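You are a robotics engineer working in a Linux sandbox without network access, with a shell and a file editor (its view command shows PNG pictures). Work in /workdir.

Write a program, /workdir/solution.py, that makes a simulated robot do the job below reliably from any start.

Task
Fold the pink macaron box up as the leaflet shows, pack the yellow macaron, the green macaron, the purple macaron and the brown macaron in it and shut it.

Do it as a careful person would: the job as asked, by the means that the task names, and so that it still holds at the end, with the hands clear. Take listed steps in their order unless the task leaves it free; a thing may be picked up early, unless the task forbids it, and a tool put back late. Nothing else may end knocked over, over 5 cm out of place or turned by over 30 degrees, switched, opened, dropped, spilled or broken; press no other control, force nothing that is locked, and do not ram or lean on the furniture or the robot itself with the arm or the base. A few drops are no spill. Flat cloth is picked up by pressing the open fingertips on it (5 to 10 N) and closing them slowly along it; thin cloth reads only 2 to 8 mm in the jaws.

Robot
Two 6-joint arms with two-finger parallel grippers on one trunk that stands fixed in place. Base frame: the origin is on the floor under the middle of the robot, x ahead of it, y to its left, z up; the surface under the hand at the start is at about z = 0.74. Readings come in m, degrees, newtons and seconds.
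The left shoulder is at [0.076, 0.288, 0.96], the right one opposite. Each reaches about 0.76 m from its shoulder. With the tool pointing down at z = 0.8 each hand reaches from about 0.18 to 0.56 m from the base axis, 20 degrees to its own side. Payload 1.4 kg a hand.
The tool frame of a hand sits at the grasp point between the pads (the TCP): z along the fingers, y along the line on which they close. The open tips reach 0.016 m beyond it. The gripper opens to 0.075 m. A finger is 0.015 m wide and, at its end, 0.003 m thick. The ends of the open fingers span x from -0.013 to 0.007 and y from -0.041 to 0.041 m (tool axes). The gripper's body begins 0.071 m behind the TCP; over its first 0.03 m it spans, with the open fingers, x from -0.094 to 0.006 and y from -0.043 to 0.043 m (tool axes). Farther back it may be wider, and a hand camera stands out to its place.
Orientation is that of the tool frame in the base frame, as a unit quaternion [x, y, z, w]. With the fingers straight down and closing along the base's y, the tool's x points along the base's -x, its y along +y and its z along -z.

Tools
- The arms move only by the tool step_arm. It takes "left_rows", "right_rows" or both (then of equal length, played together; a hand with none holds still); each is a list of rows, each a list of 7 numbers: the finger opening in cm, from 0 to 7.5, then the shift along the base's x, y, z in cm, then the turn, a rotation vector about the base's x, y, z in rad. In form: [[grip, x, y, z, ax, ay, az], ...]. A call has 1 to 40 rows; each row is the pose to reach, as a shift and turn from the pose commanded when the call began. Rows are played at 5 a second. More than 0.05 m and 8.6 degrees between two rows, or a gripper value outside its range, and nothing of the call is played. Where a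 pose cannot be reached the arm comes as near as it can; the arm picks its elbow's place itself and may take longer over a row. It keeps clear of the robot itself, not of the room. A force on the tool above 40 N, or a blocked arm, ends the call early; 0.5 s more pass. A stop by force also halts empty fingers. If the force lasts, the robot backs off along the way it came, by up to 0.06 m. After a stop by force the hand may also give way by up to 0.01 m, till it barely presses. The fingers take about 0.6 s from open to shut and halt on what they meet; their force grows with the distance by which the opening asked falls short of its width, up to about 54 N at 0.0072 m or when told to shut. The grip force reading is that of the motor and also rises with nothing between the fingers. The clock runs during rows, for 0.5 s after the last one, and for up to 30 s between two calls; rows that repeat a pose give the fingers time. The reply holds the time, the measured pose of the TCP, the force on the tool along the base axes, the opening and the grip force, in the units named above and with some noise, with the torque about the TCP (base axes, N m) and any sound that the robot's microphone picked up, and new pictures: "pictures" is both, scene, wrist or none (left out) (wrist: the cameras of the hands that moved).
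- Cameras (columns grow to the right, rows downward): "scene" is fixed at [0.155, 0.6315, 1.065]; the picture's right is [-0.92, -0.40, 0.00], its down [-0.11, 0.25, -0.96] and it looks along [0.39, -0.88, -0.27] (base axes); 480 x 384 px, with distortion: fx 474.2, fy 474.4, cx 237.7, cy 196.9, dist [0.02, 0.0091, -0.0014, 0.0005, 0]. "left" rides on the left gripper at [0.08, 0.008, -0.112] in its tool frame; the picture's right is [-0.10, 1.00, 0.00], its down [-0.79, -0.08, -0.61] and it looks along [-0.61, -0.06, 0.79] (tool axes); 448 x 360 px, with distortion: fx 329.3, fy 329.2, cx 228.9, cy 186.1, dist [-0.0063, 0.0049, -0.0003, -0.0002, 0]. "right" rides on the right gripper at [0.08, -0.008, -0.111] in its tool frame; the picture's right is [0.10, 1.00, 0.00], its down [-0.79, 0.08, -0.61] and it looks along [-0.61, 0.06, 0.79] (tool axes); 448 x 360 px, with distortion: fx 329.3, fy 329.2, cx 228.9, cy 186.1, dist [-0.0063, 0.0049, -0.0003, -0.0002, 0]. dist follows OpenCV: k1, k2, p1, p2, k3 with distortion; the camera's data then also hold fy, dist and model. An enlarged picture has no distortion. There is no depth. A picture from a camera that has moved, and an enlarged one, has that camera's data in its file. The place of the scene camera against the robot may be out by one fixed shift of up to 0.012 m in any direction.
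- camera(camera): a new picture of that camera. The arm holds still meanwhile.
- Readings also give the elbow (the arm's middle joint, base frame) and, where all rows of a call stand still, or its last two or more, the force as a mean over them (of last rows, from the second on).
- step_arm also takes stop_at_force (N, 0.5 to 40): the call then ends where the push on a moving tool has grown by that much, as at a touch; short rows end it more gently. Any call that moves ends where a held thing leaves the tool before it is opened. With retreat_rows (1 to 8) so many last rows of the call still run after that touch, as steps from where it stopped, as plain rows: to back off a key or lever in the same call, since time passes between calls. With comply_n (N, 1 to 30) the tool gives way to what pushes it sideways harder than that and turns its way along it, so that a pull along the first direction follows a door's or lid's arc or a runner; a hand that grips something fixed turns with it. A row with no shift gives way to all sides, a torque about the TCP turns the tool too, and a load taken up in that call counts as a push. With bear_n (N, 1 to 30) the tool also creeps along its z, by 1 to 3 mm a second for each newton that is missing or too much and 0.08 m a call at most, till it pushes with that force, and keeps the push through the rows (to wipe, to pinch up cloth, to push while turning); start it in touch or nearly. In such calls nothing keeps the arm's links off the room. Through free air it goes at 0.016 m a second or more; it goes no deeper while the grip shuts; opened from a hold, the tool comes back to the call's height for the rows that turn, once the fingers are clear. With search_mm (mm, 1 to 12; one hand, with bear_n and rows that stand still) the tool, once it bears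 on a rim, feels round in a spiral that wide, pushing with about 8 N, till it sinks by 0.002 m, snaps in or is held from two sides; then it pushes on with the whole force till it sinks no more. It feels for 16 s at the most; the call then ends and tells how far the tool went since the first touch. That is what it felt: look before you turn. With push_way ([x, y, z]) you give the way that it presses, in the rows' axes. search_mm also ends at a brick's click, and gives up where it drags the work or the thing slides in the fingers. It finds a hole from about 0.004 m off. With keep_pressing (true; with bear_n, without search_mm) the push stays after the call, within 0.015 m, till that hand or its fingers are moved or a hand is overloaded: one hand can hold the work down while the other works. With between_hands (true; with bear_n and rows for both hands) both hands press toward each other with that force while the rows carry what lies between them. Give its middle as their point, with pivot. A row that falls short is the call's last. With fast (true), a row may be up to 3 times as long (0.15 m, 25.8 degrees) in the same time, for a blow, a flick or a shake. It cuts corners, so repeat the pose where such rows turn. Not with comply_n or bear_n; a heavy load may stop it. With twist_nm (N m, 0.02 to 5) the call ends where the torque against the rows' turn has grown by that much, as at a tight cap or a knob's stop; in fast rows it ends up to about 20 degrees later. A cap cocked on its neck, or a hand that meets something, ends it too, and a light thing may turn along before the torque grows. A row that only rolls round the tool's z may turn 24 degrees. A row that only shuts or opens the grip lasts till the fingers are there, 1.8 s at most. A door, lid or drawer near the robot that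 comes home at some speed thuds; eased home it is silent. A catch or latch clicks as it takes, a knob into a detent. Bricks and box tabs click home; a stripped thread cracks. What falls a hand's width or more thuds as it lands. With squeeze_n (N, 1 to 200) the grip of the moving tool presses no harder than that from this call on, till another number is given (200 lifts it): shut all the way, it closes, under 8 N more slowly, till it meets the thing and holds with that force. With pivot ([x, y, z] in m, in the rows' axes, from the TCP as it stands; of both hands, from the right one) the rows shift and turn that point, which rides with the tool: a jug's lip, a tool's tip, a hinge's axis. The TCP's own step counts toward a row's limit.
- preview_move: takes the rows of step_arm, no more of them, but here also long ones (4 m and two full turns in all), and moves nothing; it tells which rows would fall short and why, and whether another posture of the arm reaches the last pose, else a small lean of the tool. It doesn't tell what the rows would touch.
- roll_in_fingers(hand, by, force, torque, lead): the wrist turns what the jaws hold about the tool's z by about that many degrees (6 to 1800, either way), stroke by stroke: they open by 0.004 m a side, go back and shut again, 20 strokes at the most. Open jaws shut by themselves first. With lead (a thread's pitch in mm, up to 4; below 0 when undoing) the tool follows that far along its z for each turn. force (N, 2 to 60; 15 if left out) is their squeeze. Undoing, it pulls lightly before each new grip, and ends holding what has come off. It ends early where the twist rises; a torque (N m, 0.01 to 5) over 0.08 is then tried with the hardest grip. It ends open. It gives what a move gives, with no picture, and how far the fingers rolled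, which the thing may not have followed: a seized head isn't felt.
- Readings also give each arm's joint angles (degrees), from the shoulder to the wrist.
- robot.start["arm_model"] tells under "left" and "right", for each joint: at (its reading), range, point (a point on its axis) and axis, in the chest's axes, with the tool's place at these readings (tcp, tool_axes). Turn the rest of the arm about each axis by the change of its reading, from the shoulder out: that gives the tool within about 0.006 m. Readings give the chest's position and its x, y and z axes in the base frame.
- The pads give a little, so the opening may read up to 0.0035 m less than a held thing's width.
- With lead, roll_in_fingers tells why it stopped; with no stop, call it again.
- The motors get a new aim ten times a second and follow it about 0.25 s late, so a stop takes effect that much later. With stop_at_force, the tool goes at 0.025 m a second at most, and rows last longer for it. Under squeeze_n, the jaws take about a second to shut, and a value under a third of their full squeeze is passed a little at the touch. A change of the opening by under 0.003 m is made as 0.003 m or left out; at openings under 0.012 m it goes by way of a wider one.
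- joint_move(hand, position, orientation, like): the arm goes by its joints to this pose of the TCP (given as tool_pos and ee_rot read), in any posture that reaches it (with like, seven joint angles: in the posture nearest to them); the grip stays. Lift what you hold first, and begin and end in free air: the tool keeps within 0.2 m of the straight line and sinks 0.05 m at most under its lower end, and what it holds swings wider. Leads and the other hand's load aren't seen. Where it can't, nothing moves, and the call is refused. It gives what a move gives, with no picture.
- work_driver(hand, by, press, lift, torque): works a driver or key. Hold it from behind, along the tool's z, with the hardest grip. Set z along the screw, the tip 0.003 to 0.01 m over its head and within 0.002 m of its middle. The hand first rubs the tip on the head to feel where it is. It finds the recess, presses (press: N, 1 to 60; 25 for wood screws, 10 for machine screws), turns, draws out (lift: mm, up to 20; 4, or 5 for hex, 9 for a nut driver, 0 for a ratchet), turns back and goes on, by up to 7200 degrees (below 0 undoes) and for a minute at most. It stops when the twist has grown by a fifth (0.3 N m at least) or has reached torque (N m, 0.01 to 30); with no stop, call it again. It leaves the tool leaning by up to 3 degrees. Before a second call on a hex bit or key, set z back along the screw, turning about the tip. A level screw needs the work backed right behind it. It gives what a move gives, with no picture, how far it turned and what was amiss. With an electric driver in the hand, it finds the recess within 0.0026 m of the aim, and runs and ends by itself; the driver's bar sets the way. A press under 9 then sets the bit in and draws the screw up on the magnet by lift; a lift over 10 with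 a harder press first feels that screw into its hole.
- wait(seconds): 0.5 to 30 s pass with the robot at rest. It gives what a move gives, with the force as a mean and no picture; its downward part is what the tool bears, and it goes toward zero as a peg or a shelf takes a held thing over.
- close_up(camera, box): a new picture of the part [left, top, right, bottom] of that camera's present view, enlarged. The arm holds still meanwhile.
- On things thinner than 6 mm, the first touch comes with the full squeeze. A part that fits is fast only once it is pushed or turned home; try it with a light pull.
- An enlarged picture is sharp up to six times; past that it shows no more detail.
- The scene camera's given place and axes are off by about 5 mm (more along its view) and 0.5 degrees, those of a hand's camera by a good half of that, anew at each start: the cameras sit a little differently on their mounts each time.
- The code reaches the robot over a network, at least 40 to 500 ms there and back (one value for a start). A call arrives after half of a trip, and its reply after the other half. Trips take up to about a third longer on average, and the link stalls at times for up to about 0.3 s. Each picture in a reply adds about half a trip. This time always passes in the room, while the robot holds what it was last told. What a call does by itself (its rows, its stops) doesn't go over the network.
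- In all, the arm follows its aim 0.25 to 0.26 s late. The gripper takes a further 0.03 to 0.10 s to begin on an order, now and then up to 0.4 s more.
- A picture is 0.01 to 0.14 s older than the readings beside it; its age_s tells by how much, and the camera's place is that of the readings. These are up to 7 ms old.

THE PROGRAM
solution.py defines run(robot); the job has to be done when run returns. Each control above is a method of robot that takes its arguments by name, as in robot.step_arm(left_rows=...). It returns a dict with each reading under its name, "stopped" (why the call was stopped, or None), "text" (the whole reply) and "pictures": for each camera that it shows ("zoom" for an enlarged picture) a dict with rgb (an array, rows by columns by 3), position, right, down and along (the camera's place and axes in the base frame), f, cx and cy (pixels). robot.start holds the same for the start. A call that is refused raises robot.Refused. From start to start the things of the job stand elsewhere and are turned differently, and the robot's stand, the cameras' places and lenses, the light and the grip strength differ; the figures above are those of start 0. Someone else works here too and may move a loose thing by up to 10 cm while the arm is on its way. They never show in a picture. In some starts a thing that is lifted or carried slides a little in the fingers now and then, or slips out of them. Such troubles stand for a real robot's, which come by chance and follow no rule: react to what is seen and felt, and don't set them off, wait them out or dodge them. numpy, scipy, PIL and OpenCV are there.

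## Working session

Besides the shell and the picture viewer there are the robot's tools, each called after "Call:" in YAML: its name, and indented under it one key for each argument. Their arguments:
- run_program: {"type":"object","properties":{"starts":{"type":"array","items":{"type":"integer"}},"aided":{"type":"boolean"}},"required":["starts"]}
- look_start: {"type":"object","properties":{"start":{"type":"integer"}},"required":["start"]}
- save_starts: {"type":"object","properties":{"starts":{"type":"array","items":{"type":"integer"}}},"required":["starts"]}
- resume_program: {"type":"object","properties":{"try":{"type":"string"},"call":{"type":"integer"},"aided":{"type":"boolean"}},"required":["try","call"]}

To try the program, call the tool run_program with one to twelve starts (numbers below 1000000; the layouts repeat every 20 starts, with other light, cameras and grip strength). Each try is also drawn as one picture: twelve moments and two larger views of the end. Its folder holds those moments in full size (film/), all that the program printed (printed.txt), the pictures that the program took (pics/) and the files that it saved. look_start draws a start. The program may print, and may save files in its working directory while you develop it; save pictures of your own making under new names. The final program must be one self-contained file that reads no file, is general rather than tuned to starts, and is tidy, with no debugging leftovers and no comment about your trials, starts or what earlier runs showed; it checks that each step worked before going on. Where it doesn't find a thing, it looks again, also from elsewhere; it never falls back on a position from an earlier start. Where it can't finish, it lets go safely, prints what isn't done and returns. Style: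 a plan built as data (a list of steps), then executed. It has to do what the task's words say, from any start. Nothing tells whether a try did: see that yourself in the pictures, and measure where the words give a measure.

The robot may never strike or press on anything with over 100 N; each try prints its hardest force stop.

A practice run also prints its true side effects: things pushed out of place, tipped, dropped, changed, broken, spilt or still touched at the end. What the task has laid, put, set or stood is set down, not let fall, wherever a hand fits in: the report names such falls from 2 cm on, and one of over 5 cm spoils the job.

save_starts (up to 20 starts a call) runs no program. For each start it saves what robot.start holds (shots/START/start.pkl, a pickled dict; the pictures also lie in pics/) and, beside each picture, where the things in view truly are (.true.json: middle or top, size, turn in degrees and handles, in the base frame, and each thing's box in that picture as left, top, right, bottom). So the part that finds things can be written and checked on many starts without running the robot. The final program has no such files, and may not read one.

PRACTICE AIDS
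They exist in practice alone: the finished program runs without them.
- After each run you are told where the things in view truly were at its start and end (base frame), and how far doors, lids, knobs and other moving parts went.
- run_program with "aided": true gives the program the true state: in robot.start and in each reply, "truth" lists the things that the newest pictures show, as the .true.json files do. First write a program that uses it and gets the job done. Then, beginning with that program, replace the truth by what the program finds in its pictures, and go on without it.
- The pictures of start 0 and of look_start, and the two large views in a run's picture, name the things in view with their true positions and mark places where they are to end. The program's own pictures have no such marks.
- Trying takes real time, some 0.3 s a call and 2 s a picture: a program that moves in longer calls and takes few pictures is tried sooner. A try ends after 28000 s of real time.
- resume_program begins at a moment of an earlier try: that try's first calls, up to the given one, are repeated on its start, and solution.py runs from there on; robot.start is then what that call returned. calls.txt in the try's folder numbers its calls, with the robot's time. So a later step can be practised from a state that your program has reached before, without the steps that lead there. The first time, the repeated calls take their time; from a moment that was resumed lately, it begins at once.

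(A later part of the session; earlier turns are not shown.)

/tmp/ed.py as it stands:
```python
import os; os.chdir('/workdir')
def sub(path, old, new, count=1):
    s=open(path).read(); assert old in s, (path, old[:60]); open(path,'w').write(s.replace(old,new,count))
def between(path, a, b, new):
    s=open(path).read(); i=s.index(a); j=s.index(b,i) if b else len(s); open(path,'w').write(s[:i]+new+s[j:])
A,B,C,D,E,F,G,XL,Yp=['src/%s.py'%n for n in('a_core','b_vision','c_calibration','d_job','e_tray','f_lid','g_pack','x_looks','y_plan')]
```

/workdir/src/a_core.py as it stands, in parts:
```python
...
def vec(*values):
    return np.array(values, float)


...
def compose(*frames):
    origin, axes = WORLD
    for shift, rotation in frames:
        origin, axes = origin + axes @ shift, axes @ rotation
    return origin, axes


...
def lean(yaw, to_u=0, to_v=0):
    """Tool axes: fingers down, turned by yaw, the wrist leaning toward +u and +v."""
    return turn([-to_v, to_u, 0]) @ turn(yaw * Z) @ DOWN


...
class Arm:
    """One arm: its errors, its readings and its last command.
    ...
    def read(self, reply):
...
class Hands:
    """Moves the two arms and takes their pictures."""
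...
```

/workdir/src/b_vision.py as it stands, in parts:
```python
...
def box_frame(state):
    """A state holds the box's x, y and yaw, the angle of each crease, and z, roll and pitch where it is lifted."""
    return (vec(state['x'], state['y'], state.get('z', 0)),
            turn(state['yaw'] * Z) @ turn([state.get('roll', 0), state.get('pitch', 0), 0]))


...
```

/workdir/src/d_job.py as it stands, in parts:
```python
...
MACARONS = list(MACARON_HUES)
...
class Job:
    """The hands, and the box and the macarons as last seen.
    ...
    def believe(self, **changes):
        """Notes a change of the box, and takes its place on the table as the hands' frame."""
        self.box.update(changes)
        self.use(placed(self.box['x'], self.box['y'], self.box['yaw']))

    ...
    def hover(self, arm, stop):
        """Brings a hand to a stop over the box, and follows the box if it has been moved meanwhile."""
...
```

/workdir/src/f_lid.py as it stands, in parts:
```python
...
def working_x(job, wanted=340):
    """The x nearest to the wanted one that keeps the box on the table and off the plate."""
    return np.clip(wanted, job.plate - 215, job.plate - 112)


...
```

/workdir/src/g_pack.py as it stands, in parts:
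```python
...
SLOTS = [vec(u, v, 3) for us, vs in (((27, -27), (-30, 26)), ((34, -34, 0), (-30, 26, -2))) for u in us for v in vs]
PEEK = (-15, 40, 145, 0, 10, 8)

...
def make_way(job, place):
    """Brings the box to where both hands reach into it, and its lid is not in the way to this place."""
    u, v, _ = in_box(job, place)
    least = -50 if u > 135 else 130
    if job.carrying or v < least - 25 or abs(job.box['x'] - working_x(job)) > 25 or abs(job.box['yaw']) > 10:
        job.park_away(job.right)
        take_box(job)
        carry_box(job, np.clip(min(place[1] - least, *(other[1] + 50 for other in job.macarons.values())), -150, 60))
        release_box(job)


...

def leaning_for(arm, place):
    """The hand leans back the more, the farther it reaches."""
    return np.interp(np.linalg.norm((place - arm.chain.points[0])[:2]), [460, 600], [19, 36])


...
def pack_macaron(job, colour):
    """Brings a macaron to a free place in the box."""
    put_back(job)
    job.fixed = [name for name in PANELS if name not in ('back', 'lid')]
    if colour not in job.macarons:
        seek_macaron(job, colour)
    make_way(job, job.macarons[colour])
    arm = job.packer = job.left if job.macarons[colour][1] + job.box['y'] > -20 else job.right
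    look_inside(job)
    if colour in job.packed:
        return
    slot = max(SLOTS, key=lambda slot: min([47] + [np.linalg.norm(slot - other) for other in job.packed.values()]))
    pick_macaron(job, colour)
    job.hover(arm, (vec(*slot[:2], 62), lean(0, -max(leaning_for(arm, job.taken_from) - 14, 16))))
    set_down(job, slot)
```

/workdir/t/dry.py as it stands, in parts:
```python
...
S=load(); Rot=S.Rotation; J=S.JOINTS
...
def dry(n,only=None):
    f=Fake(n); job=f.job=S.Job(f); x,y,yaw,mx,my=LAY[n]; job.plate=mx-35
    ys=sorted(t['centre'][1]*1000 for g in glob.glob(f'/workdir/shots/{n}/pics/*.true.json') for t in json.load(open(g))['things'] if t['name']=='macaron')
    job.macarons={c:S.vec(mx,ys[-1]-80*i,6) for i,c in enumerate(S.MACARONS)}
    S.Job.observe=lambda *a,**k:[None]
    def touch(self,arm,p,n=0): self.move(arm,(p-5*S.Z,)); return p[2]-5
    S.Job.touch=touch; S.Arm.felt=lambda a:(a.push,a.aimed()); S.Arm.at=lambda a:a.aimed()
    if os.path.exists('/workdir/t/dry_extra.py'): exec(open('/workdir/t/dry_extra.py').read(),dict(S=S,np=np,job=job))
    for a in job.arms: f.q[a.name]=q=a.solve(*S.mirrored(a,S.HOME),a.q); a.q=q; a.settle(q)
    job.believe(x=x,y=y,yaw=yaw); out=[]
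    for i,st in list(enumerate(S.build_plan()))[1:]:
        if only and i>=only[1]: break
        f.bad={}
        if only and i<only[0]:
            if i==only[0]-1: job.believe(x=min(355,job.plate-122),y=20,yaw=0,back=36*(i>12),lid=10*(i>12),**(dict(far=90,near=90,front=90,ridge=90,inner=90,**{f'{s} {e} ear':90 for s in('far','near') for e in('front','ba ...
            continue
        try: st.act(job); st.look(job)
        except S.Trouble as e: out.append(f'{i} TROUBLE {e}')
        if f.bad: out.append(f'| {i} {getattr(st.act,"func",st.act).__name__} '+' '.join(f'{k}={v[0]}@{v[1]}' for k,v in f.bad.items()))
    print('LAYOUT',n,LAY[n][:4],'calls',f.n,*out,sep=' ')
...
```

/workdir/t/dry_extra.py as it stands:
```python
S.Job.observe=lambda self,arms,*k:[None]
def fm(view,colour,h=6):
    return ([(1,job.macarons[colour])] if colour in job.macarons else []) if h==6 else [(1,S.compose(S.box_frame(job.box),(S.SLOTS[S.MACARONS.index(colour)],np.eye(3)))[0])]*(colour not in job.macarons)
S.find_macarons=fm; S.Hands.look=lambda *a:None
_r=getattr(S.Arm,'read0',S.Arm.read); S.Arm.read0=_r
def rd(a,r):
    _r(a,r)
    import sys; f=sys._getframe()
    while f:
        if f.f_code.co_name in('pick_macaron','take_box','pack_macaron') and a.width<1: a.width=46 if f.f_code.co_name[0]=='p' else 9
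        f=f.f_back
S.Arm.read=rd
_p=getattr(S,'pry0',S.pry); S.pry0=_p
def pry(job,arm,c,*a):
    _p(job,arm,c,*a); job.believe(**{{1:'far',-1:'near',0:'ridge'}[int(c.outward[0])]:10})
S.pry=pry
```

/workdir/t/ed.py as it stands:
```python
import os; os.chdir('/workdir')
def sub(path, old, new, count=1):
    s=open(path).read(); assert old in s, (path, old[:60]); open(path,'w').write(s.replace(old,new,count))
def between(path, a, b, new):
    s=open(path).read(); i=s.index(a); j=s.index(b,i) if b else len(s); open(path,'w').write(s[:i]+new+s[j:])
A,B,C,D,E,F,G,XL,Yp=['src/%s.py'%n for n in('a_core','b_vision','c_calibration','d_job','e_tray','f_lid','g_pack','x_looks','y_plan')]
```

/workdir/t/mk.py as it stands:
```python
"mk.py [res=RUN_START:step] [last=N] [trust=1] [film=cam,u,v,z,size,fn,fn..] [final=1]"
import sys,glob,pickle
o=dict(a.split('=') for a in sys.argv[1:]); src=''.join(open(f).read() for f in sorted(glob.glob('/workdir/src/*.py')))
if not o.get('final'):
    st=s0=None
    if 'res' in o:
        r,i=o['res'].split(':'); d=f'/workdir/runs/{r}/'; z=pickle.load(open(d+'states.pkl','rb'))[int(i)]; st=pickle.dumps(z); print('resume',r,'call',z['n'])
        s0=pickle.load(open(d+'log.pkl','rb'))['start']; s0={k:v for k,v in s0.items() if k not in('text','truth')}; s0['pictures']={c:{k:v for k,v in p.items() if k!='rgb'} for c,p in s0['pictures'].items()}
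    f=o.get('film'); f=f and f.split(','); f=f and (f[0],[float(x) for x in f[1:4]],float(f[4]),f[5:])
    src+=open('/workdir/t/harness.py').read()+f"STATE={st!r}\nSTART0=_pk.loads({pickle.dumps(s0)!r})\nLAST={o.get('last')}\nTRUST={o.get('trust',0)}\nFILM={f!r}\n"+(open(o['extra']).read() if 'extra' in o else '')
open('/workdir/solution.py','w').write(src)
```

View /tmp/g.png

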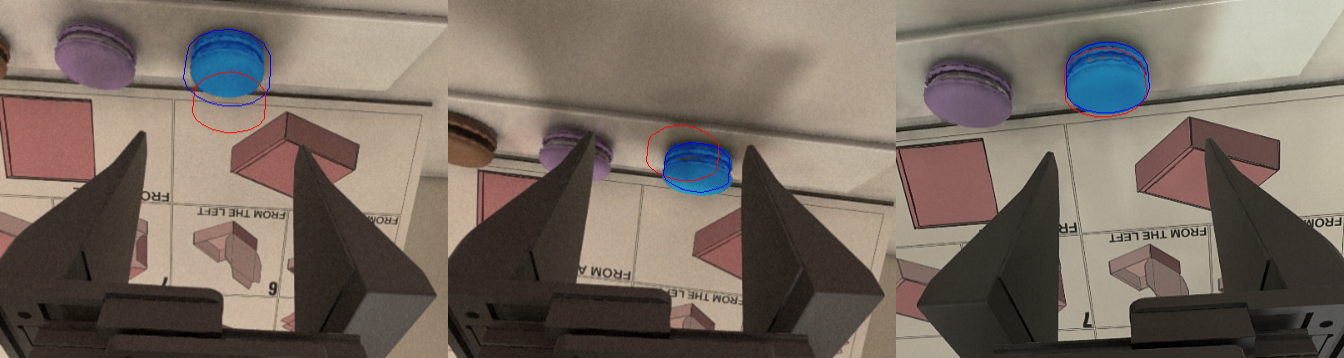

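```bash
cd /workdir; cat > /tmp/e3.py <<'EOF'
exec(open('/workdir/t/ed.py').read())
sub(G,'''def leaning_for(arm, place):
    """The hand leans back the more, the farther it reaches."""
    return np.interp(np.linalg.norm((place - arm.chain.points[0])[:2]), [460, 600], [19, 36])
''','''def stretch(arm, place):
    return np.linalg.norm((place - arm.chain.points[0])[:2])


def leaning_for(arm, place):
    """The hand leans back the more, the farther it reaches."""
    return np.interp(stretch(arm, place), [460, 600], [19, 36])
''')
sub(G,"    arm = job.packer = job.left if job.macarons[colour][1] + job.box['y'] > -20 else job.right\n",
"    arm = job.packer = min(job.arms, key=lambda arm: max(stretch(arm, job.macarons[colour]), stretch(arm, box_frame(job.box)[0]) + 70))\n")
sub(G,'''    job.hover(arm, (vec(*slot[:2], 62), lean(0, -max(leaning_for(arm, job.taken_from) - 14, 16))))
''','''    leaning = min(leaning_for(arm, job.taken_from) - 12, np.interp(job.box['x'] + slot[0], [280, 340], [4, 22]))
    job.hover(arm, (vec(*slot[:2], 62), lean(0, -leaning)))
''')
sub(G,"abs(job.box['x'] - working_x(job)) > 25","abs(job.box['x'] - working_x(job, PACKING_X)) > 25")
sub(G,"for other in job.macarons.values())), -150, 60))","for other in job.macarons.values())), -150, 60), x=PACKING_X)")
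sub(G,"PEEK = (","PACKING_X, PEEK = 360, (")
sub(G,"PACKING_X, PEEK = 360, (-15, 40, 145, 0, 10, 8)","PACKING_X = 360\nPEEK = (-15, 40, 145, 0, 10, 8)")
open('t/dry_extra.py','w').write(open('t/dry_extra.py').read().replace("([(1,job.macarons[colour])] if colour in job.macarons else [])","[(1,ALL[colour])]").replace("def fm(","ALL=dict(job.macarons)\ndef fm("))
EOF
python3 /tmp/e3.py; cd t; python3 dry.py 21-25 1 4 7 8 12 14 15 16 2>&1 | cut -c1-500
```

```text
Traceback (most recent call last):
  File "/workdir/t/dry.py", line 71, in <module>
    if '-' not in n: dry(int(n),only and only[0])
                     ~~~^^^^^^^^^^^^^^^^^^^^^^^^^
  File "/workdir/t/dry.py", line 65, in dry
    try: st.act(job); st.look(job)
         ~~~~~~^^^^^
  File "sol", line 1605, in pack_macaron
  File "sol", line 1494, in look_inside
  File "sol", line 658, in find_macarons
AttributeError: 'NoneType' object has no attribute 'colour'
```

```bash
cd /workdir/t; cat > dry_extra.py <<'E'
S.Job.observe=lambda self,arms,*k:[None]
ALL=dict(job.macarons)
def fm(view,colour,h=6):
    return [(1,ALL[colour])] if h==6 else [(1,S.compose(S.box_frame(job.box),(S.SLOTS[S.MACARONS.index(colour)],np.eye(3)))[0])]*(colour not in job.macarons)
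S.find_macarons=fm; S.Hands.look=lambda *a:None
_r=getattr(S.Arm,'read0',S.Arm.read); S.Arm.read0=_r
def rd(a,r):
    _r(a,r)
    import sys; f=sys._getframe()
    while f:
        if f.f_code.co_name in('pick_macaron','take_box','pack_macaron') and a.width<1: a.width=46 if f.f_code.co_name[0]=='p' else 9; break
        f=f.f_back
S.Arm.read=rd
_p=getattr(S,'pry0',S.pry); S.pry0=_p
def pry(job,arm,c,*a):
    _p(job,arm,c,*a); job.believe(**{{1:'far',-1:'near',0:'ridge'}[int(c.outward[0])]:10})
S.pry=pry
E
python3 dry.py 21-25 1 4 7 8 12 14 15 16 2>&1 | cut -c1-500
```

```text
LAYOUT 1 (269, -62, -10, 444) calls 102 | 21 pack_macaron leafl=1@steer:2 cardl=4@set_down:12 | 22 pack_macaron leafr=-1@steer:2 cardr=2@steer:2 J4r=1@rise:4 | 23 pack_macaron leafr=-1@steer:2 platr=3@set_down:8 cardr=4@set_down:9 | 24 pack_macaron leafr=-1@steer:2 platr=3@set_down:8 cardr=3@set_down:9
LAYOUT 4 (355, 13, -18, 545) calls 92 | 21 pack_macaron cardl=2@set_down:9 | 22 pack_macaron cardl=2@set_down:9 | 23 pack_macaron cardl=4@steer:2 | 24 pack_macaron cardl=3@set_down:9
LAYOUT 7 (323, 26, 2, 484) calls 102 | 21 pack_macaron cardl=3@set_down:8 | 22 pack_macaron J4r=1@park:5 cardr=3@set_down:11 | 23 pack_macaron J4r=1@rise:4 leafr=0@steer:2 cardr=4@set_down:9 | 24 pack_macaron J4r=3@rise:4 leafr=-1@steer:2 cardr=2@set_down:9
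LAYOUT 8 (381, 69, -34, 595) calls 102 | 21 pack_macaron cardl=4@set_down:8 | 22 pack_macaron cardl=3@set_down:9 | 23 pack_macaron J4r=-2@park:5 cardr=4@set_down:11 | 24 pack_macaron J4r=-2@rise:4 cardr=2@set_down:11
LAYOUT 12 (391, 2, -17, 589) calls 102 | 21 pack_macaron cardl=3@set_down:9 | 22 pack_macaron cardl=3@set_down:9 | 23 pack_macaron J4r=-2@park:5 cardr=3@steer:2 | 24 pack_macaron J4r=-2@rise:4 cardr=3@set_down:9
LAYOUT 14 (384, 32, 18, 595) calls 102 | 21 pack_macaron cardl=4@set_down:11 | 22 pack_macaron J4r=-2@park:5 cardr=2@set_down:11 | 23 pack_macaron J4r=-2@rise:4 | 24 pack_macaron J4r=1@rise:4 cardr=2@set_down:11
LAYOUT 15 (303, 136, 5, 481) calls 102 | 21 pack_macaron leafl=1@steer:2 cardl=4@set_down:11 | 22 pack_macaron cardl=3@set_down:9 | 23 pack_macaron J4r=1@park:5 cardr=4@set_down:9 | 24 pack_macaron J4r=1@rise:4 leafr=-1@steer:2 cardr=3@set_down:9
LAYOUT 16 (229, 154, 5, 436) calls 102 | 21 pack_macaron leafl=-1@steer:2 cardl=4@set_down:12 | 22 pack_macaron leafl=-1@steer:2 cardl=3@set_down:9 | 23 pack_macaron leafl=1@steer:2 platl=-12@set_down:8 cardl=4@set_down:12 | 24 pack_macaron leafr=-1@steer:2 platr=-5@set_down:8 cardr=2@set_down:11
```

```bash
cd /workdir; python3 - <<'E'
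exec(open('/workdir/t/ed.py').read())
sub(G,"[280, 340], [4, 22]","[255, 340], [-3, 22]")
sub(G,"[460, 600], [19, 36]","[480, 600], [22, 36]")
sub(G,"job.taken_from) - 12,","job.taken_from) - 8,")
E
cd t; python3 dry.py 21-25 1 16 2>&1 | cut -c1-500; python3 mk.py
```

```text
LAYOUT 1 (269, -62, -10, 444) calls 102 | 21 pack_macaron cardl=4@set_down:9 | 22 pack_macaron cardr=2@set_down:9 | 23 pack_macaron cardr=4@set_down:9 | 24 pack_macaron cardr=2@set_down:9
LAYOUT 16 (229, 154, 5, 436) calls 102 | 21 pack_macaron cardl=3@set_down:9 | 22 pack_macaron cardl=2@set_down:11 | 23 pack_macaron cardl=4@set_down:12 | 24 pack_macaron cardr=4@set_down:12 J4r=3@rise:4
```

Call:
run_program:
  starts: [53,54,55,57,58,59]
  aided: true

```text
start 53: the program ran to its end; ended at 1296 s after 718 calls; force stops 0; side effects: none; picture: runs/088_start53/film.png
truly, at the start (base frame, m): pink macaron box middle [0.274, 0.037, 0.741], turned 159.0 degrees; macaron middle [0.495, 0.194, 0.757], turned 88.0 degrees; pink macaron box inside top [0.273, 0.035, 0.743], turned 159.0 degrees; macaron middle [0.493, 0.114, 0.757], turned 128.0 degrees; macaron middle [0.49, 0.034, 0.757], turned 168.0 degrees; macaron middle [0.488, -0.046, 0.757], turned -152.0 degrees; pink macaron box back wall middle [0.238, -0.057, 0.741], turned to -0.0 degrees (shut 90.0, open 0.0); pink macaron box left back ear middle [0.327, -0.091, 0.741], turned to 0.0 degrees (shut 90.0, open 0.0); pink macaron box left side middle [0.363, 0.003, 0.741], turned to -0.0 degrees (shut 90.0, open 0.0); pink macaron box lid middle [0.204, -0.147, 0.741], turned to -0.0 degrees (shut 90.0, open 0.0); pink macaron box right side middle [0.185, 0.071, 0.741], turned to -0.0 degrees (shut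 90.0, open 0.0); pink macaron box left lid wing middle [0.283, -0.18, 0.741], turned to 0.0 degrees (shut 90.0, open 0.0); pink macaron box wall top middle [0.32, 0.156, 0.741], turned to -0.0 degrees (shut 90.0, open 0.0); pink macaron box front wall middle [0.31, 0.131, 0.741], turned to -0.0 degrees (shut 90.0, open 0.0); pink macaron box inner wall middle [0.33, 0.182, 0.741], turned to 0.0 degrees (shut 90.0, open 0.0); pink macaron box right front ear middle [0.221, 0.167, 0.741], turned to -0.0 degrees (shut 90.0, open 0.0)
truly, at the end (base frame, m): pink macaron box middle [0.337, 0.076, 0.741], turned 179.0 degrees; pink macaron box inside top [0.337, 0.074, 0.743], turned 179.0 degrees; pink macaron box wall top middle [0.338, 0.149, 0.79], turned to 88.7 degrees (shut 90.0, open 0.0); pink macaron box front wall middle [0.338, 0.152, 0.766], turned to 89.4 degrees (shut 90.0, open 0.0); pink macaron box inner wall middle [0.338, 0.145, 0.766], turned to 90.4 degrees (shut 90.0, open 0.0); pink macaron box right front ear middle [0.296, 0.15, 0.766], turned to 89.6 degrees (shut 90.0, open 0.0); pink macaron box lid flap middle [0.338, 0.141, 0.764], turned to 84.9 degrees (shut 90.0, open 0.0); pink macaron box lid middle [0.337, 0.069, 0.787], turned to 94.8 degrees (shut 90.0, open 0.0); pink macaron box right lid wing middle [0.272, 0.072, 0.768], turned to 95.1 degrees (shut 90.0, open 0.0); pink macaron box right side middle [0.266, 0.076, 0.766], turned to 89.9 degrees (shut 90.0, open 0.0); pink macaron box left lid wing middle [0.402, 0.07, 0.768], turned to 96.2 degrees (shut 90.0, open 0.0); pink macaron box left side middle [0.409, 0.075, 0.766], turned to 89.6 degrees (shut 90.0, open 0.0); pink macaron box back wall middle [0.336, -0.002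, 0.766], turned to 87.6 degrees (shut 90.0, open 0.0); pink macaron box right back ear middle [0.292, 0.003, 0.766], turned to 89.4 degrees (shut 90.0, open 0.0); beaded ring middle [0.28, 0.395, 0.745], turned -90.0 degrees; long plate middle [0.491, 0.074, 0.743], turned -92.0 degrees
truly, parts that move: pink macaron box back wall turns from 90 (shut) to 0 (open) degrees: -0 at the start, -1.4 to 90.5 on the way, 87.6 at the end; pink macaron box left back ear turns from 90 (shut) to 0 (open) degrees: 0 at the start, -76.7 to 167.3 on the way, 89.4 at the end; pink macaron box left side turns from 90 (shut) to 0 (open) degrees: -0 at the start, -0 to 160.6 on the way, 89.6 at the end; pink macaron box lid turns from 90 (shut) to 0 (open) degrees: -0 at the start, -1.6 to 94.8 on the way, 94.8 at the end; pink macaron box right side turns from 90 (shut) to 0 (open) degrees: -0 at the start, -0 to 161 on the way, 89.9 at the end; pink macaron box left lid wing turns from 90 (shut) to 0 (open) degrees: 0 at the start, -0.1 to 172 on the way, 96.2 at the end; pink macaron box wall top turns from 90 (shut) to 0 (open) degrees: -0 at the start, -0 to 105.4 on the way, 88.7 at the end; pink macaron box front wall turns from 90 (shut) to 0 (open) degrees: -0 at the start, -0 to 90.5 on the way, 89.4 at the end
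 | x=337 y=76 yaw=-1 bac~35 fbe~89 far~90 lid=95 nea=90 fw=96 rid=89 fro=89 inn=90 nfe=90 ffe=90 fla=85 nbe~89 nw=95

start 54: the program ran to its end; ended at 1432 s after 741 calls; force stops 0; side effects: none; picture: runs/088_start54/film.png
truly, at the start (base frame, m): pink macaron box middle [0.384, 0.032, 0.741], turned -162.0 degrees; macaron middle [0.595, 0.07, 0.757], turned 90.0 degrees; pink macaron box inside top [0.385, 0.03, 0.743], turned -162.0 degrees; macaron middle [0.595, -0.01, 0.757], turned 130.0 degrees; macaron middle [0.595, -0.09, 0.757], turned 170.0 degrees; macaron middle [0.595, -0.17, 0.757], turned -150.0 degrees; pink macaron box right lid wing middle [0.363, -0.184, 0.741], turned to 0.0 degrees (shut 90.0, open 0.0); pink macaron box right back ear middle [0.323, -0.092, 0.741], turned to 0.0 degrees (shut 90.0, open 0.0); pink macaron box lid middle [0.443, -0.155, 0.741], turned to 0.0 degrees (shut 90.0, open 0.0); pink macaron box wall top middle [0.345, 0.154, 0.741], turned to -0.0 degrees (shut 90.0, open 0.0); pink macaron box inner wall middle [0.337, 0.18, 0.741], turned to 0.0 degrees (shut 90.0, open 0.0); pink macaron box front wall middle [0.354, 0.128, 0.741], turned to -0.0 degrees (shut 90.0, open 0.0); pink macaron box right front ear middle [0.262, 0.101, 0.741], turned to -0.0 degrees (shut 90.0, open 0.0); pink macaron box lid flap middle [0.47, -0.242, 0.741], turned to 0.0 degrees (shut 90.0, open 0.0); pink macaron box back wall middle [0.414, -0.064, 0.741], turned to -0.0 degrees (shut 90.0, open 0.0); pink macaron box left front ear middle [0.444, 0.158, 0.741], turned to -0.0 degrees (shut 90.0, open 0.0)
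truly, at the end (base frame, m): pink macaron box middle [0.346, 0.074, 0.741], turned -179.0 degrees; pink macaron box inside top [0.346, 0.072, 0.743], turned -179.0 degrees; pink macaron box wall top middle [0.345, 0.147, 0.79], turned to 87.0 degrees (shut 90.0, open 0.0); pink macaron box front wall middle [0.345, 0.15, 0.766], turned to 89.4 degrees (shut 90.0, open 0.0); pink macaron box inner wall middle [0.345, 0.143, 0.766], turned to 92.1 degrees (shut 90.0, open 0.0); pink macaron box lid flap middle [0.345, 0.139, 0.763], turned to 84.6 degrees (shut 90.0, open 0.0); pink macaron box lid middle [0.346, 0.067, 0.786], turned to 95.1 degrees (shut 90.0, open 0.0); pink macaron box right side middle [0.274, 0.073, 0.766], turned to 90.4 degrees (shut 90.0, open 0.0); pink macaron box right lid wing middle [0.281, 0.068, 0.768], turned to 96.1 degrees (shut 90.0, open 0.0); pink macaron box left lid wing middle [0.411, 0.069, 0.768], turned to 96.4 degrees (shut 90.0, open 0.0); pink macaron box left side middle [0.417, 0.074, 0.766], turned to 89.7 degrees (shut 90.0, open 0.0); pink macaron box back wall middle [0.346, -0.004, 0.766], turned to 87.6 degrees (shut 90.0, open 0.0); pink macaron box right back ear middle [0.302, 0.0, 0.765], turned to 89.5 degrees (shut 90.0, open 0.0); beaded ring middle [0.38, 0.345, 0.745], turned -90.0 degrees; ribbed ring middle [0.475, 0.345, 0.747], turned -90.0 degrees; spacer ring middle [0.38, 0.435, 0.745], turned -90.0 degrees
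truly, parts that move: pink macaron box right lid wing turns from 90 (shut) to 0 (open) degrees: 0 at the start, 0 to 172 on the way, 96.1 at the end; pink macaron box right back ear turns from 90 (shut) to 0 (open) degrees: 0 at the start, -78.2 to 167.7 on the way, 89.5 at the end; pink macaron box lid turns from 90 (shut) to 0 (open) degrees: 0 at the start, -1.5 to 95.1 on the way, 95.1 at the end; pink macaron box wall top turns from 90 (shut) to 0 (open) degrees: -0 at the start, -0.3 to 98.1 on the way, 87 at the end; pink macaron box inner wall turns from 90 (shut) to 0 (open) degrees: 0 at the start, -5.6 to 110.4 on the way, 92.1 at the end; pink macaron box front wall turns from 90 (shut) to 0 (open) degrees: -0 at the start, -0.1 to 90.5 on the way, 89.4 at the end; pink macaron box right front ear turns from 90 (shut) to 0 (open) degrees: -0 at the start, -78.2 to 164.7 on the way, 89.6 at the end; pink macaron box lid flap turns from 90 (shut) to 0 (open) degrees: 0 at the start, -13 to 130.3 on the way, 84.6 at the end
pack the brown macaron: the brown macaron is not where it was
7x2 11x2 24x2 | x=346 y=74 yaw=1 nw=96 nbe~88 lid=95 rid=87 inn=92 fro=89 nfe=90 fla=85 bac~34 ffe=90 nea=90 far~90 fbe~90 fw=96

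start 55: the program ran to its end; ended at 1574 s after 848 calls; force stops 0; side effects: none; picture: runs/088_start55/film.png
truly, at the start (base frame, m): pink macaron box middle [0.303, 0.136, 0.741], turned -175.0 degrees; macaron middle [0.488, 0.111, 0.757], turned 87.0 degrees; pink macaron box inside top [0.304, 0.134, 0.743], turned -175.0 degrees; macaron middle [0.484, 0.031, 0.757], turned 127.0 degrees; macaron middle [0.479, -0.049, 0.757], turned 167.0 degrees; macaron middle [0.475, -0.129, 0.757], turned -153.0 degrees; pink macaron box lid flap middle [0.331, -0.15, 0.741], turned to 0.0 degrees (shut 90.0, open 0.0); pink macaron box front wall middle [0.294, 0.236, 0.741], turned to -0.0 degrees (shut 90.0, open 0.0); pink macaron box left front ear middle [0.389, 0.247, 0.741], turned to -0.0 degrees (shut 90.0, open 0.0); pink macaron box lid middle [0.322, -0.059, 0.741], turned to 0.0 degrees (shut 90.0, open 0.0); pink macaron box left side middle [0.399, 0.145, 0.741], turned to -0.0 degrees (shut 90.0, open 0.0); pink macaron box wall top middle [0.291, 0.264, 0.741], turned to -0.0 degrees (shut 90.0, open 0.0); pink macaron box right lid wing middle [0.237, -0.07, 0.741], turned to 0.0 degrees (shut 90.0, open 0.0); pink macaron box inner wall middle [0.289, 0.291, 0.741], turned to 0.0 degrees (shut 90.0, open 0.0); pink macaron box left lid wing middle [0.407, -0.054, 0.741], turned to 0.0 degrees (shut 90.0, open 0.0); pink macaron box back wall middle [0.313, 0.036, 0.741], turned to -0.0 degrees (shut 90.0, open 0.0)
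truly, at the end (base frame, m): pink macaron box middle [0.335, 0.072, 0.741], turned -180.0 degrees; pink macaron box inside top [0.335, 0.071, 0.743], turned -180.0 degrees; pink macaron box wall top middle [0.335, 0.146, 0.789], turned to 91.1 degrees (shut 90.0, open 0.0); pink macaron box front wall middle [0.335, 0.149, 0.766], turned to 89.4 degrees (shut 90.0, open 0.0); pink macaron box right front ear middle [0.292, 0.146, 0.765], turned to 89.6 degrees (shut 90.0, open 0.0); pink macaron box inner wall middle [0.335, 0.142, 0.766], turned to 88.0 degrees (shut 90.0, open 0.0); pink macaron box lid flap middle [0.335, 0.137, 0.763], turned to 84.6 degrees (shut 90.0, open 0.0); pink macaron box lid middle [0.335, 0.065, 0.786], turned to 95.1 degrees (shut 90.0, open 0.0); pink macaron box right side middle [0.263, 0.072, 0.766], turned to 90.2 degrees (shut 90.0, open 0.0); pink macaron box right lid wing middle [0.27, 0.067, 0.768], turned to 95.4 degrees (shut 90.0, open 0.0); pink macaron box left lid wing middle [0.4, 0.068, 0.768], turned to 96.4 degrees (shut 90.0, open 0.0); pink macaron box left side middle [0.406, 0.073, 0.766], turned to 89.7 degrees (shut 90.0, open 0.0); pink macaron box back wall middle [0.335, -0.005, 0.766], turned to 87.6 degrees (shut 90.0, open 0.0); pink macaron box right back ear middle [0.291, -0.001, 0.765], turned to 89.4 degrees (shut 90.0, open 0.0); beaded ring middle [0.28, 0.395, 0.745], turned -90.0 degrees; ribbed ring middle [0.375, 0.395, 0.747], turned -90.0 degrees
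truly, parts that move: pink macaron box lid flap turns from 90 (shut) to 0 (open) degrees: 0 at the start, -13.5 to 130.1 on the way, 84.6 at the end; pink macaron box front wall turns from 90 (shut) to 0 (open) degrees: -0 at the start, -0.1 to 90.5 on the way, 89.4 at the end; pink macaron box left front ear turns from 90 (shut) to 0 (open) degrees: -0 at the start, -72.3 to 164.3 on the way, 89.6 at the end; pink macaron box lid turns from 90 (shut) to 0 (open) degrees: 0 at the start, -1.5 to 95.1 on the way, 95.1 at the end; pink macaron box left side turns from 90 (shut) to 0 (open) degrees: -0 at the start, -0 to 159.2 on the way, 89.7 at the end; pink macaron box wall top turns from 90 (shut) to 0 (open) degrees: -0 at the start, -0 to 111.1 on the way, 91.1 at the end; pink macaron box right lid wing turns from 90 (shut) to 0 (open) degrees: 0 at the start, 0 to 172 on the way, 95.4 at the end; pink macaron box inner wall turns from 90 (shut) to 0 (open) degrees: 0 at the start, -5.8 to 110.3 on the way, 88 at the end
1x2 7x2 | x=335 y=72 fla=85 fro=89 ffe=90 lid=95 far~90 rid=91 nw=95 inn=88 fw=96 bac~33 fbe~89 nea=90 nbe~90 nfe=90

start 57: the program ran to its end; ended at 1383 s after 730 calls; force stops 0; side effects: none; picture: runs/088_start57/film.png
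truly, at the start (base frame, m): pink macaron box middle [0.297, 0.052, 0.741], turned 170.0 degrees; macaron middle [0.491, 0.051, 0.757], turned 87.0 degrees; pink macaron box inside top [0.296, 0.05, 0.743], turned 170.0 degrees; macaron middle [0.487, -0.029, 0.757], turned 127.0 degrees; macaron middle [0.483, -0.109, 0.757], turned 167.0 degrees; macaron middle [0.479, -0.189, 0.757], turned -153.0 degrees; pink macaron box right side middle [0.203, 0.069, 0.741], turned to -0.0 degrees (shut 90.0, open 0.0); pink macaron box front wall middle [0.315, 0.151, 0.741], turned to -0.0 degrees (shut 90.0, open 0.0); pink macaron box right front ear middle [0.221, 0.169, 0.741], turned to -0.0 degrees (shut 90.0, open 0.0); pink macaron box back wall middle [0.279, -0.047, 0.741], turned to -0.0 degrees (shut 90.0, open 0.0); pink macaron box wall top middle [0.319, 0.178, 0.741], turned to -0.0 degrees (shut 90.0, open 0.0); pink macaron box left side middle [0.391, 0.035, 0.741], turned to -0.0 degrees (shut 90.0, open 0.0); pink macaron box inner wall middle [0.324, 0.205, 0.741], turned to 0.0 degrees (shut 90.0, open 0.0); pink macaron box left front ear middle [0.409, 0.136, 0.741], turned to -0.0 degrees (shut 90.0, open 0.0); pink macaron box left back ear middle [0.373, -0.064, 0.741], turned to 0.0 degrees (shut 90.0, open 0.0); pink macaron box lid middle [0.262, -0.141, 0.741], turned to 0.0 degrees (shut 90.0, open 0.0)
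truly, at the end (base frame, m): pink macaron box middle [0.338, 0.076, 0.741], turned -180.0 degrees; pink macaron box inside top [0.338, 0.074, 0.743], turned -180.0 degrees; pink macaron box wall top middle [0.338, 0.149, 0.79], turned to 88.8 degrees (shut 90.0, open 0.0); pink macaron box front wall middle [0.338, 0.153, 0.766], turned to 89.4 degrees (shut 90.0, open 0.0); pink macaron box lid flap middle [0.338, 0.141, 0.763], turned to 84.6 degrees (shut 90.0, open 0.0); pink macaron box lid middle [0.338, 0.069, 0.786], turned to 95.1 degrees (shut 90.0, open 0.0); pink macaron box right side middle [0.267, 0.075, 0.766], turned to 91.3 degrees (shut 90.0, open 0.0); pink macaron box right lid wing middle [0.273, 0.071, 0.768], turned to 95.7 degrees (shut 90.0, open 0.0); pink macaron box left lid wing middle [0.403, 0.071, 0.768], turned to 96.8 degrees (shut 90.0, open 0.0); pink macaron box left side middle [0.41, 0.076, 0.766], turned to 89.7 degrees (shut 90.0, open 0.0); pink macaron box back wall middle [0.338, -0.002, 0.766], turned to 87.6 degrees (shut 90.0, open 0.0); beaded ring middle [0.28, 0.345, 0.745], turned -90.0 degrees; pink macaron box right back ear middle [0.294, 0.002, 0.765], turned to 89.5 degrees (shut 90.0, open 0.0); ribbed ring middle [0.375, 0.345, 0.747], turned -90.0 degrees; long plate middle [0.488, -0.069, 0.743], turned -92.0 degrees; roller handle middle [0.47, 0.345, 0.767], turned -90.0 degrees
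truly, parts that move: pink macaron box right side turns from 90 (shut) to 0 (open) degrees: -0 at the start, -0 to 161.2 on the way, 91.3 at the end; pink macaron box front wall turns from 90 (shut) to 0 (open) degrees: -0 at the start, -0.1 to 90.5 on the way, 89.4 at the end; pink macaron box right front ear turns from 90 (shut) to 0 (open) degrees: -0 at the start, -78.8 to 167.2 on the way, 89.6 at the end; pink macaron box back wall turns from 90 (shut) to 0 (open) degrees: -0 at the start, -1.3 to 90.5 on the way, 87.6 at the end; pink macaron box wall top turns from 90 (shut) to 0 (open) degrees: -0 at the start, -0 to 98.2 on the way, 88.8 at the end; pink macaron box left side turns from 90 (shut) to 0 (open) degrees: -0 at the start, -0 to 160.1 on the way, 89.7 at the end; pink macaron box inner wall turns from 90 (shut) to 0 (open) degrees: 0 at the start, -3.6 to 111.1 on the way, 90.3 at the end; pink macaron box left front ear turns from 90 (shut) to 0 (open) degrees: -0 at the start, -75 to 165.9 on the way, 89.6 at the end
 | x=338 y=76 nea=91 fro=89 nfe=90 bac~35 rid=89 far~90 inn=90 ffe=90 fbe~90 lid=95 fla=85 fw=97 nbe~90 nw=96

start 58: the program ran to its end; ended at 1599 s after 874 calls; force stops 0; side effects: none; picture: runs/088_start58/film.png
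truly, at the start (base frame, m): pink macaron box middle [0.273, 0.04, 0.741], turned -178.0 degrees; macaron middle [0.491, 0.175, 0.757], turned 88.0 degrees; pink macaron box inside top [0.273, 0.039, 0.743], turned -178.0 degrees; macaron middle [0.489, 0.095, 0.757], turned 128.0 degrees; macaron middle [0.486, 0.015, 0.757], turned 168.0 degrees; macaron middle [0.483, -0.064, 0.757], turned -152.0 degrees; pink macaron box left front ear middle [0.365, 0.146, 0.741], turned to -0.0 degrees (shut 90.0, open 0.0); pink macaron box left back ear middle [0.372, -0.056, 0.741], turned to 0.0 degrees (shut 90.0, open 0.0); pink macaron box back wall middle [0.277, -0.06, 0.741], turned to -0.0 degrees (shut 90.0, open 0.0); pink macaron box wall top middle [0.269, 0.168, 0.741], turned to -0.0 degrees (shut 90.0, open 0.0); pink macaron box inner wall middle [0.268, 0.195, 0.741], turned to 0.0 degrees (shut 90.0, open 0.0); pink macaron box left lid wing middle [0.366, -0.156, 0.741], turned to 0.0 degrees (shut 90.0, open 0.0); pink macaron box front wall middle [0.27, 0.141, 0.741], turned to -0.0 degrees (shut 90.0, open 0.0); pink macaron box lid middle [0.28, -0.156, 0.741], turned to 0.0 degrees (shut 90.0, open 0.0); pink macaron box left side middle [0.369, 0.044, 0.741], turned to -0.0 degrees (shut 90.0, open 0.0); pink macaron box right lid wing middle [0.195, -0.162, 0.741], turned to 0.0 degrees (shut 90.0, open 0.0)
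truly, at the end (base frame, m): pink macaron box middle [0.337, 0.074, 0.741], turned 179.0 degrees; pink macaron box wall top middle [0.337, 0.148, 0.79], turned to 90.1 degrees (shut 90.0, open 0.0); pink macaron box front wall middle [0.337, 0.151, 0.766], turned to 89.4 degrees (shut 90.0, open 0.0); pink macaron box lid flap middle [0.337, 0.139, 0.766], turned to 85.7 degrees (shut 90.0, open 0.0); pink macaron box lid middle [0.336, 0.067, 0.788], turned to 94.0 degrees (shut 90.0, open 0.0); pink macaron box right lid wing middle [0.271, 0.07, 0.769], turned to 96.2 degrees (shut 90.0, open 0.0); pink macaron box right side middle [0.265, 0.075, 0.766], turned to 90.4 degrees (shut 90.0, open 0.0); pink macaron box left lid wing middle [0.401, 0.069, 0.769], turned to 96.3 degrees (shut 90.0, open 0.0); pink macaron box left side middle [0.408, 0.073, 0.766], turned to 89.7 degrees (shut 90.0, open 0.0); pink macaron box back wall middle [0.336, -0.004, 0.766], turned to 87.5 degrees (shut 90.0, open 0.0); pink macaron box right back ear middle [0.291, 0.001, 0.765], turned to 89.4 degrees (shut 90.0, open 0.0); long plate middle [0.487, 0.055, 0.743], turned -92.0 degrees; leaflet middle [0.646, 0.044, 0.873], turned -91.0 degrees
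truly, parts that move: pink macaron box left front ear turns from 90 (shut) to 0 (open) degrees: -0 at the start, -77.7 to 165.8 on the way, 89.6 at the end; pink macaron box left back ear turns from 90 (shut) to 0 (open) degrees: 0 at the start, -77.6 to 167.8 on the way, 89.4 at the end; pink macaron box back wall turns from 90 (shut) to 0 (open) degrees: -0 at the start, -1.4 to 90.5 on the way, 87.5 at the end; pink macaron box wall top turns from 90 (shut) to 0 (open) degrees: -0 at the start, -0.2 to 108.9 on the way, 90.1 at the end; pink macaron box inner wall turns from 90 (shut) to 0 (open) degrees: 0 at the start, -3.3 to 110 on the way, 89 at the end; pink macaron box left lid wing turns from 90 (shut) to 0 (open) degrees: 0 at the start, -0.5 to 172 on the way, 96.3 at the end; pink macaron box front wall turns from 90 (shut) to 0 (open) degrees: -0 at the start, -0 to 90.5 on the way, 89.4 at the end; pink macaron box lid turns from 90 (shut) to 0 (open) degrees: 0 at the start, -1.8 to 94 on the way, 94 at the end
2x2 7x4 | x=337 y=74 yaw=-1 ffe=90 fbe~90 bac~35 rid=90 inn=89 fw=96 fro=89 lid=94 far=90 nw=96 fla=86 nea=90 nfe=90 nbe~89

start 59: the program ran to its end; ended at 343 s after 198 calls; force stops 0; side effects: none; picture: runs/088_start59/film.png
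truly, at the start (base frame, m): pink macaron box middle [0.273, 0.046, 0.741], turned 157.0 degrees; macaron middle [0.495, 0.17, 0.757], turned 90.0 degrees; pink macaron box inside top [0.272, 0.045, 0.743], turned 157.0 degrees; macaron middle [0.495, 0.09, 0.757], turned 130.0 degrees; macaron middle [0.495, 0.01, 0.757], turned 170.0 degrees; macaron middle [0.495, -0.07, 0.757], turned -150.0 degrees; pink macaron box back wall middle [0.233, -0.046, 0.741], turned to -0.0 degrees (shut 90.0, open 0.0); pink macaron box left back ear middle [0.321, -0.084, 0.741], turned to 0.0 degrees (shut 90.0, open 0.0); pink macaron box inner wall middle [0.335, 0.189, 0.741], turned to 0.0 degrees (shut 90.0, open 0.0); pink macaron box lid middle [0.195, -0.134, 0.741], turned to -0.0 degrees (shut 90.0, open 0.0); pink macaron box left lid wing middle [0.272, -0.17, 0.741], turned to 0.0 degrees (shut 90.0, open 0.0); pink macaron box wall top middle [0.324, 0.164, 0.741], turned to -0.0 degrees (shut 90.0, open 0.0); pink macaron box left side middle [0.361, 0.008, 0.741], turned to -0.0 degrees (shut 90.0, open 0.0); pink macaron box front wall middle [0.313, 0.139, 0.741], turned to -0.0 degrees (shut 90.0, open 0.0); pink macaron box right back ear middle [0.146, -0.008, 0.741], turned to 0.0 degrees (shut 90.0, open 0.0); pink macaron box left front ear middle [0.401, 0.102, 0.741], turned to -0.0 degrees (shut 90.0, open 0.0)
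truly, at the end (base frame, m): pink macaron box middle [0.273, 0.046, 0.741], turned 157.0 degrees; macaron middle [0.495, 0.17, 0.757], turned 90.0 degrees; pink macaron box inside top [0.272, 0.045, 0.743], turned 157.0 degrees; macaron middle [0.495, 0.09, 0.757], turned 130.0 degrees; macaron middle [0.495, 0.01, 0.757], turned 170.0 degrees; macaron middle [0.495, -0.07, 0.757], turned -150.0 degrees; pink macaron box back wall middle [0.233, -0.046, 0.741], turned to -0.0 degrees (shut 90.0, open 0.0); pink macaron box lid middle [0.195, -0.134, 0.741], turned to -0.0 degrees (shut 90.0, open 0.0); pink macaron box inner wall middle [0.335, 0.189, 0.741], turned to 0.0 degrees (shut 90.0, open 0.0); pink macaron box right back ear middle [0.146, -0.008, 0.741], turned to 0.0 degrees (shut 90.0, open 0.0); pink macaron box left back ear middle [0.321, -0.084, 0.741], turned to 0.0 degrees (shut 90.0, open 0.0); pink macaron box wall top middle [0.324, 0.164, 0.741], turned to -0.0 degrees (shut 90.0, open 0.0); pink macaron box right lid wing middle [0.116, -0.103, 0.741], turned to 0.0 degrees (shut 90.0, open 0.0); pink macaron box left lid wing middle [0.272, -0.17, 0.741], turned to 0.0 degrees (shut 90.0, open 0.0); pink macaron box front wall middle [0.313, 0.139, 0.741], turned to -0.0 degrees (shut 90.0, open 0.0); pink macaron box right side middle [0.185, 0.084, 0.741], turned to -0.0 degrees (shut 90.0, open 0.0)
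truly, parts that move: pink macaron box back wall turns from 90 (shut) to 0 (open) degrees: -0 at the start, -0 to -0 on the way, -0 at the end; pink macaron box left back ear turns from 90 (shut) to 0 (open) degrees: 0 at the start, 0 to 0 on the way, 0 at the end; pink macaron box inner wall turns from 90 (shut) to 0 (open) degrees: 0 at the start, 0 to 0 on the way, 0 at the end; pink macaron box lid turns from 90 (shut) to 0 (open) degrees: -0 at the start, -0 to -0 on the way, -0 at the end; pink macaron box left lid wing turns from 90 (shut) to 0 (open) degrees: 0 at the start, 0 to 0 on the way, 0 at the end; pink macaron box wall top turns from 90 (shut) to 0 (open) degrees: -0 at the start, -0 to -0 on the way, -0 at the end; pink macaron box left side turns from 90 (shut) to 0 (open) degrees: -0 at the start, -0 to -0 on the way, -0 at the end; pink macaron box front wall turns from 90 (shut) to 0 (open) degrees: -0 at the start, -0 to -0 on the way, -0 at the end
fold the far side up: a pose was out of reach
fold the far side up: a pose was out of reach
fold the far side up: a pose was out of reach
fold the far side up: a pose was out of reach
fold the far side up: a pose was out of reach
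fold the far side up: a pose was out of reach
fold the far side up: a pose was out of reach
FAILED 1 fold the far side up
1x7 | x=273 y=46 yaw=-23
```

```bash
cd /workdir; t/lg 088_start59 | grep "!" | head -2 | cut -c1-220; t/lg 088_start54 | sed -n '/== 24/,/try 2/p' | grep -v "back_off" | cut -c1-150 | head -14; cd t; python3 dry.py 1-21 1 16 2>&1 | cut -c1-1500; cat /tmp/x1.py 2>/dev/null | head -50
```

```text
49 ! right hand out of reach, approached as far as the arm can: row 7 (row 7: the arm would meet the robot's body; short by 0.008 m and 0.0 degrees)
71 ! right hand out of reach, approached as far as the arm can: row 7 (row 7: the arm would meet the robot's body; short by 0.009 m and 0.0 degrees)
638 == 24 pack the brown macaron t=1234
643 OBS 43 166 0.90 x=367(366) y=-60(-58) yaw=1(1) rid=76(90) inn=104(89) bac=27 lid=5(0) fla=71(67) 0s
644 take_box l aim [0 73 85] off [0.2 -0.7 0.4] felt [2 -2 -1] w36.4 g0 T-0.5
645 OBS 44 63 0.93 x=364(366) y=-57(-58) yaw=1(1) fbe=87(90) nbe=85(88) rid=76(90) inn=104(89) fla=71(67) 0s
646 take_box l aim [0 73 20] off [2.6 -1.5 -1.1] felt [-4 3 -2] w8.9 g34 T2.2
647 carry_box l aim [-0 74.1 23.2] off [1.7 2 -2.2] felt [-5 5 4] w8.9 g34 T-0.1
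648 carry_box l aim [0 73 20] off [1 -2.1 -0.4] felt [5 -7 -1] w8.9 g34 T-1.6
649 release_box l aim [0 73 20] off [0.2 -0.8 -0.9] felt [1 -2 -0] w25.9 g0 T-0.6
655 OBS 45 164 0.82 x=362(363) y=-146(-150) yaw=-1(1) fbe=87(90) nbe=85(88) rid=76(89) inn=104(90) bac=31(34) lid=7(-0) 0s
655 mac yellow 0.86 [385.8 -180.6] true [389 -181 14]
655 mac green 0.76 [390.3 -124.4] true [394 -124 14]
655 mac purple 0.90 [331.7 -177.5] true [335 -179 14]
656 hover_over r aim [443.8 -110.7 110 ] off [-0 2.2 -0.9] felt [-1 -1 -0] w68.9 g0 T0.7
657 hover_over r aim [457.6 -110.7 77.4] off [1.3 2.2 0.5] felt [4 2 -1] w68.9 g0 T-0.5
LAYOUT 1 (269, -62, -10, 444) calls 492 | 1 fold_side lowl=-2@pry:18 | 2 fold_side lowl=-5@pry:18 | 3 fold_ear lowl=-1@bear:4 | 4 fold_ear lowl=0@bear:4 | 5 fold_ear lowl=2@rise:4 | 6 fold_ear elbowl=3@fold_ear:20 | 8 crease_ridge links=1@crease_ridge:12 | 12 seat_front cardl=2@steer:2 | 13 raise_back elbowr=-4@raise_back:8 J4r=-8@raise_back:10 platr=-7@raise_back:10 lowr=-8@raise_back:10 | 16 bend_flap cardr=-3@rise:4 | 18 press_wing elbowr=-3@press_wing:7 platr=1@press_wing:7 | 20 raise_back elbowr=-4@raise_back:8 J4r=-8@raise_back:10 platr=-7@raise_back:10 lowr=-8@raise_back:10
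LAYOUT 16 (229, 154, 5, 436) calls 492 | 1 fold_side elbowl=3@drag:7 lowl=-1@pry:18 | 2 fold_side lowl=-4@pry:18 | 3 fold_ear lowl=0@bear:4 | 4 fold_ear lowl=1@bear:4 | 5 fold_ear lowl=3@rise:4 | 6 fold_ear elbowl=2@fold_ear:20 | 12 seat_front cardl=3@steer:2 | 13 raise_back elbowr=-6@raise_back:8 J3r=4@raise_back:8 J4r=-10@raise_back:10 platr=-16@raise_back:10 lowr=-9@raise_back:10 | 16 bend_flap cardr=-4@rise:4 | 17 press_wing platl=-3@bear:4 | 18 press_wing platl=-3@press_wing:7 platr=-7@press_wing:7 elbowr=-4@press_wing:7 | 19 unpin_lid platl=-3@rise:4 | 20 raise_back elbowr=-6@raise_back:8 J3r=4@raise_back:8 J4r=-10@raise_back:10 platr=-16@raise_back:10 lowr=-9@raise_back:10

def pinch_up(job, arm, crease, width, upright, roll, N=26, Q=16):
    axis = cross(crease.outward, Z)
    spot, tilt = crease.point(width - 28, 0), -2.3
    def bear(tilt, force, opening=None):
        job.move(arm, (spot, turn(tilt * axis) @ upright, opening, -force * Z), angle=2)
        spot[2] += np.clip(-force - arm.felt()[0][2], -8, 8) / 7
    job.rise(arm)
    arm.tip = vec(5, 0, 16)
    job.move(arm, (spot + 85 * Z, turn(tilt * axis) @ upright, 75), (spot + 20 * Z,))
    spot[2] = job.touch(arm, spot + 5.5 * Z) + .7
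    for _ in range(7):
        bear(tilt, 16)
        outward = arm.moment @ arm.frame[1] @ axis / max(arm.force[2], 8) * 1000
        _log('M %.1f %.0f'%(tilt,outward))
        if abs(outward + 5) < 18:
            break
        tilt += np.clip((outward + 5) / 35, -1, 1)
    job.move(arm, (spot, None, 45, -16 * Z), hold=6, squeeze_n=Q)
    arm.tip = vec(5, -(arm.width / 2 + 2) * np.sign(upright[:, 1] @ crease.outward), 16)
    spot = vec(*arm.felt()[1][:2], arm.aimed()[2] + 1)
    for a in range(0, roll + 1, 4):
        bear(tilt + a, N if a else 20, 35)
        if FILM: _film(job.hands)
        if arm.width < width - 2:
            break
    job.move(arm, (spot, turn(tilt * axis + a * .5 * axis) @ upright, arm.width + 6, -8 * Z), angle=4, squeeze_n=200)
    job.move(arm, (spot + 3 * Z, None, 75), (spot + 90 * Z,), step=15)

def t_side(job, side):
    s = SIDES[side]
    if side == 'far':
        drag(job, min(335,job.plate-140), 20)
    elif job.box['x']<325:
        drag(job, 335, 20)
    job.park(job.left, ASIDE)
    pinch_up(job, job.right, Crease(71.5 * s, -10, (s, 0)), 48, lean(90, 0, -20), 32)
    job.believe(**{side: 15})
    job.inspect(job.right, ALONG, [{side: a} for a in range(0, 50, 5)])

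def t_front(job):
    job.park(job.right, ASIDE)
    pinch_up(job, job.left, Crease(0, 124.6, (0, 1)), 51.5, lean(0,-12,0), 28)
    job.inspect(job.left, ACROSS, grid(dict(front=(0, 32), ridge=(0, 64)), 8))

def build_plan():
    ok = lambda job: True
    return [Step('survey', survey, (), ok, 1), Step('far', t_side, ('far',), ok, 1), Step('near', t_side, ('near',), ok, 1), Step('front', t_front, (), ok, 1)]
```

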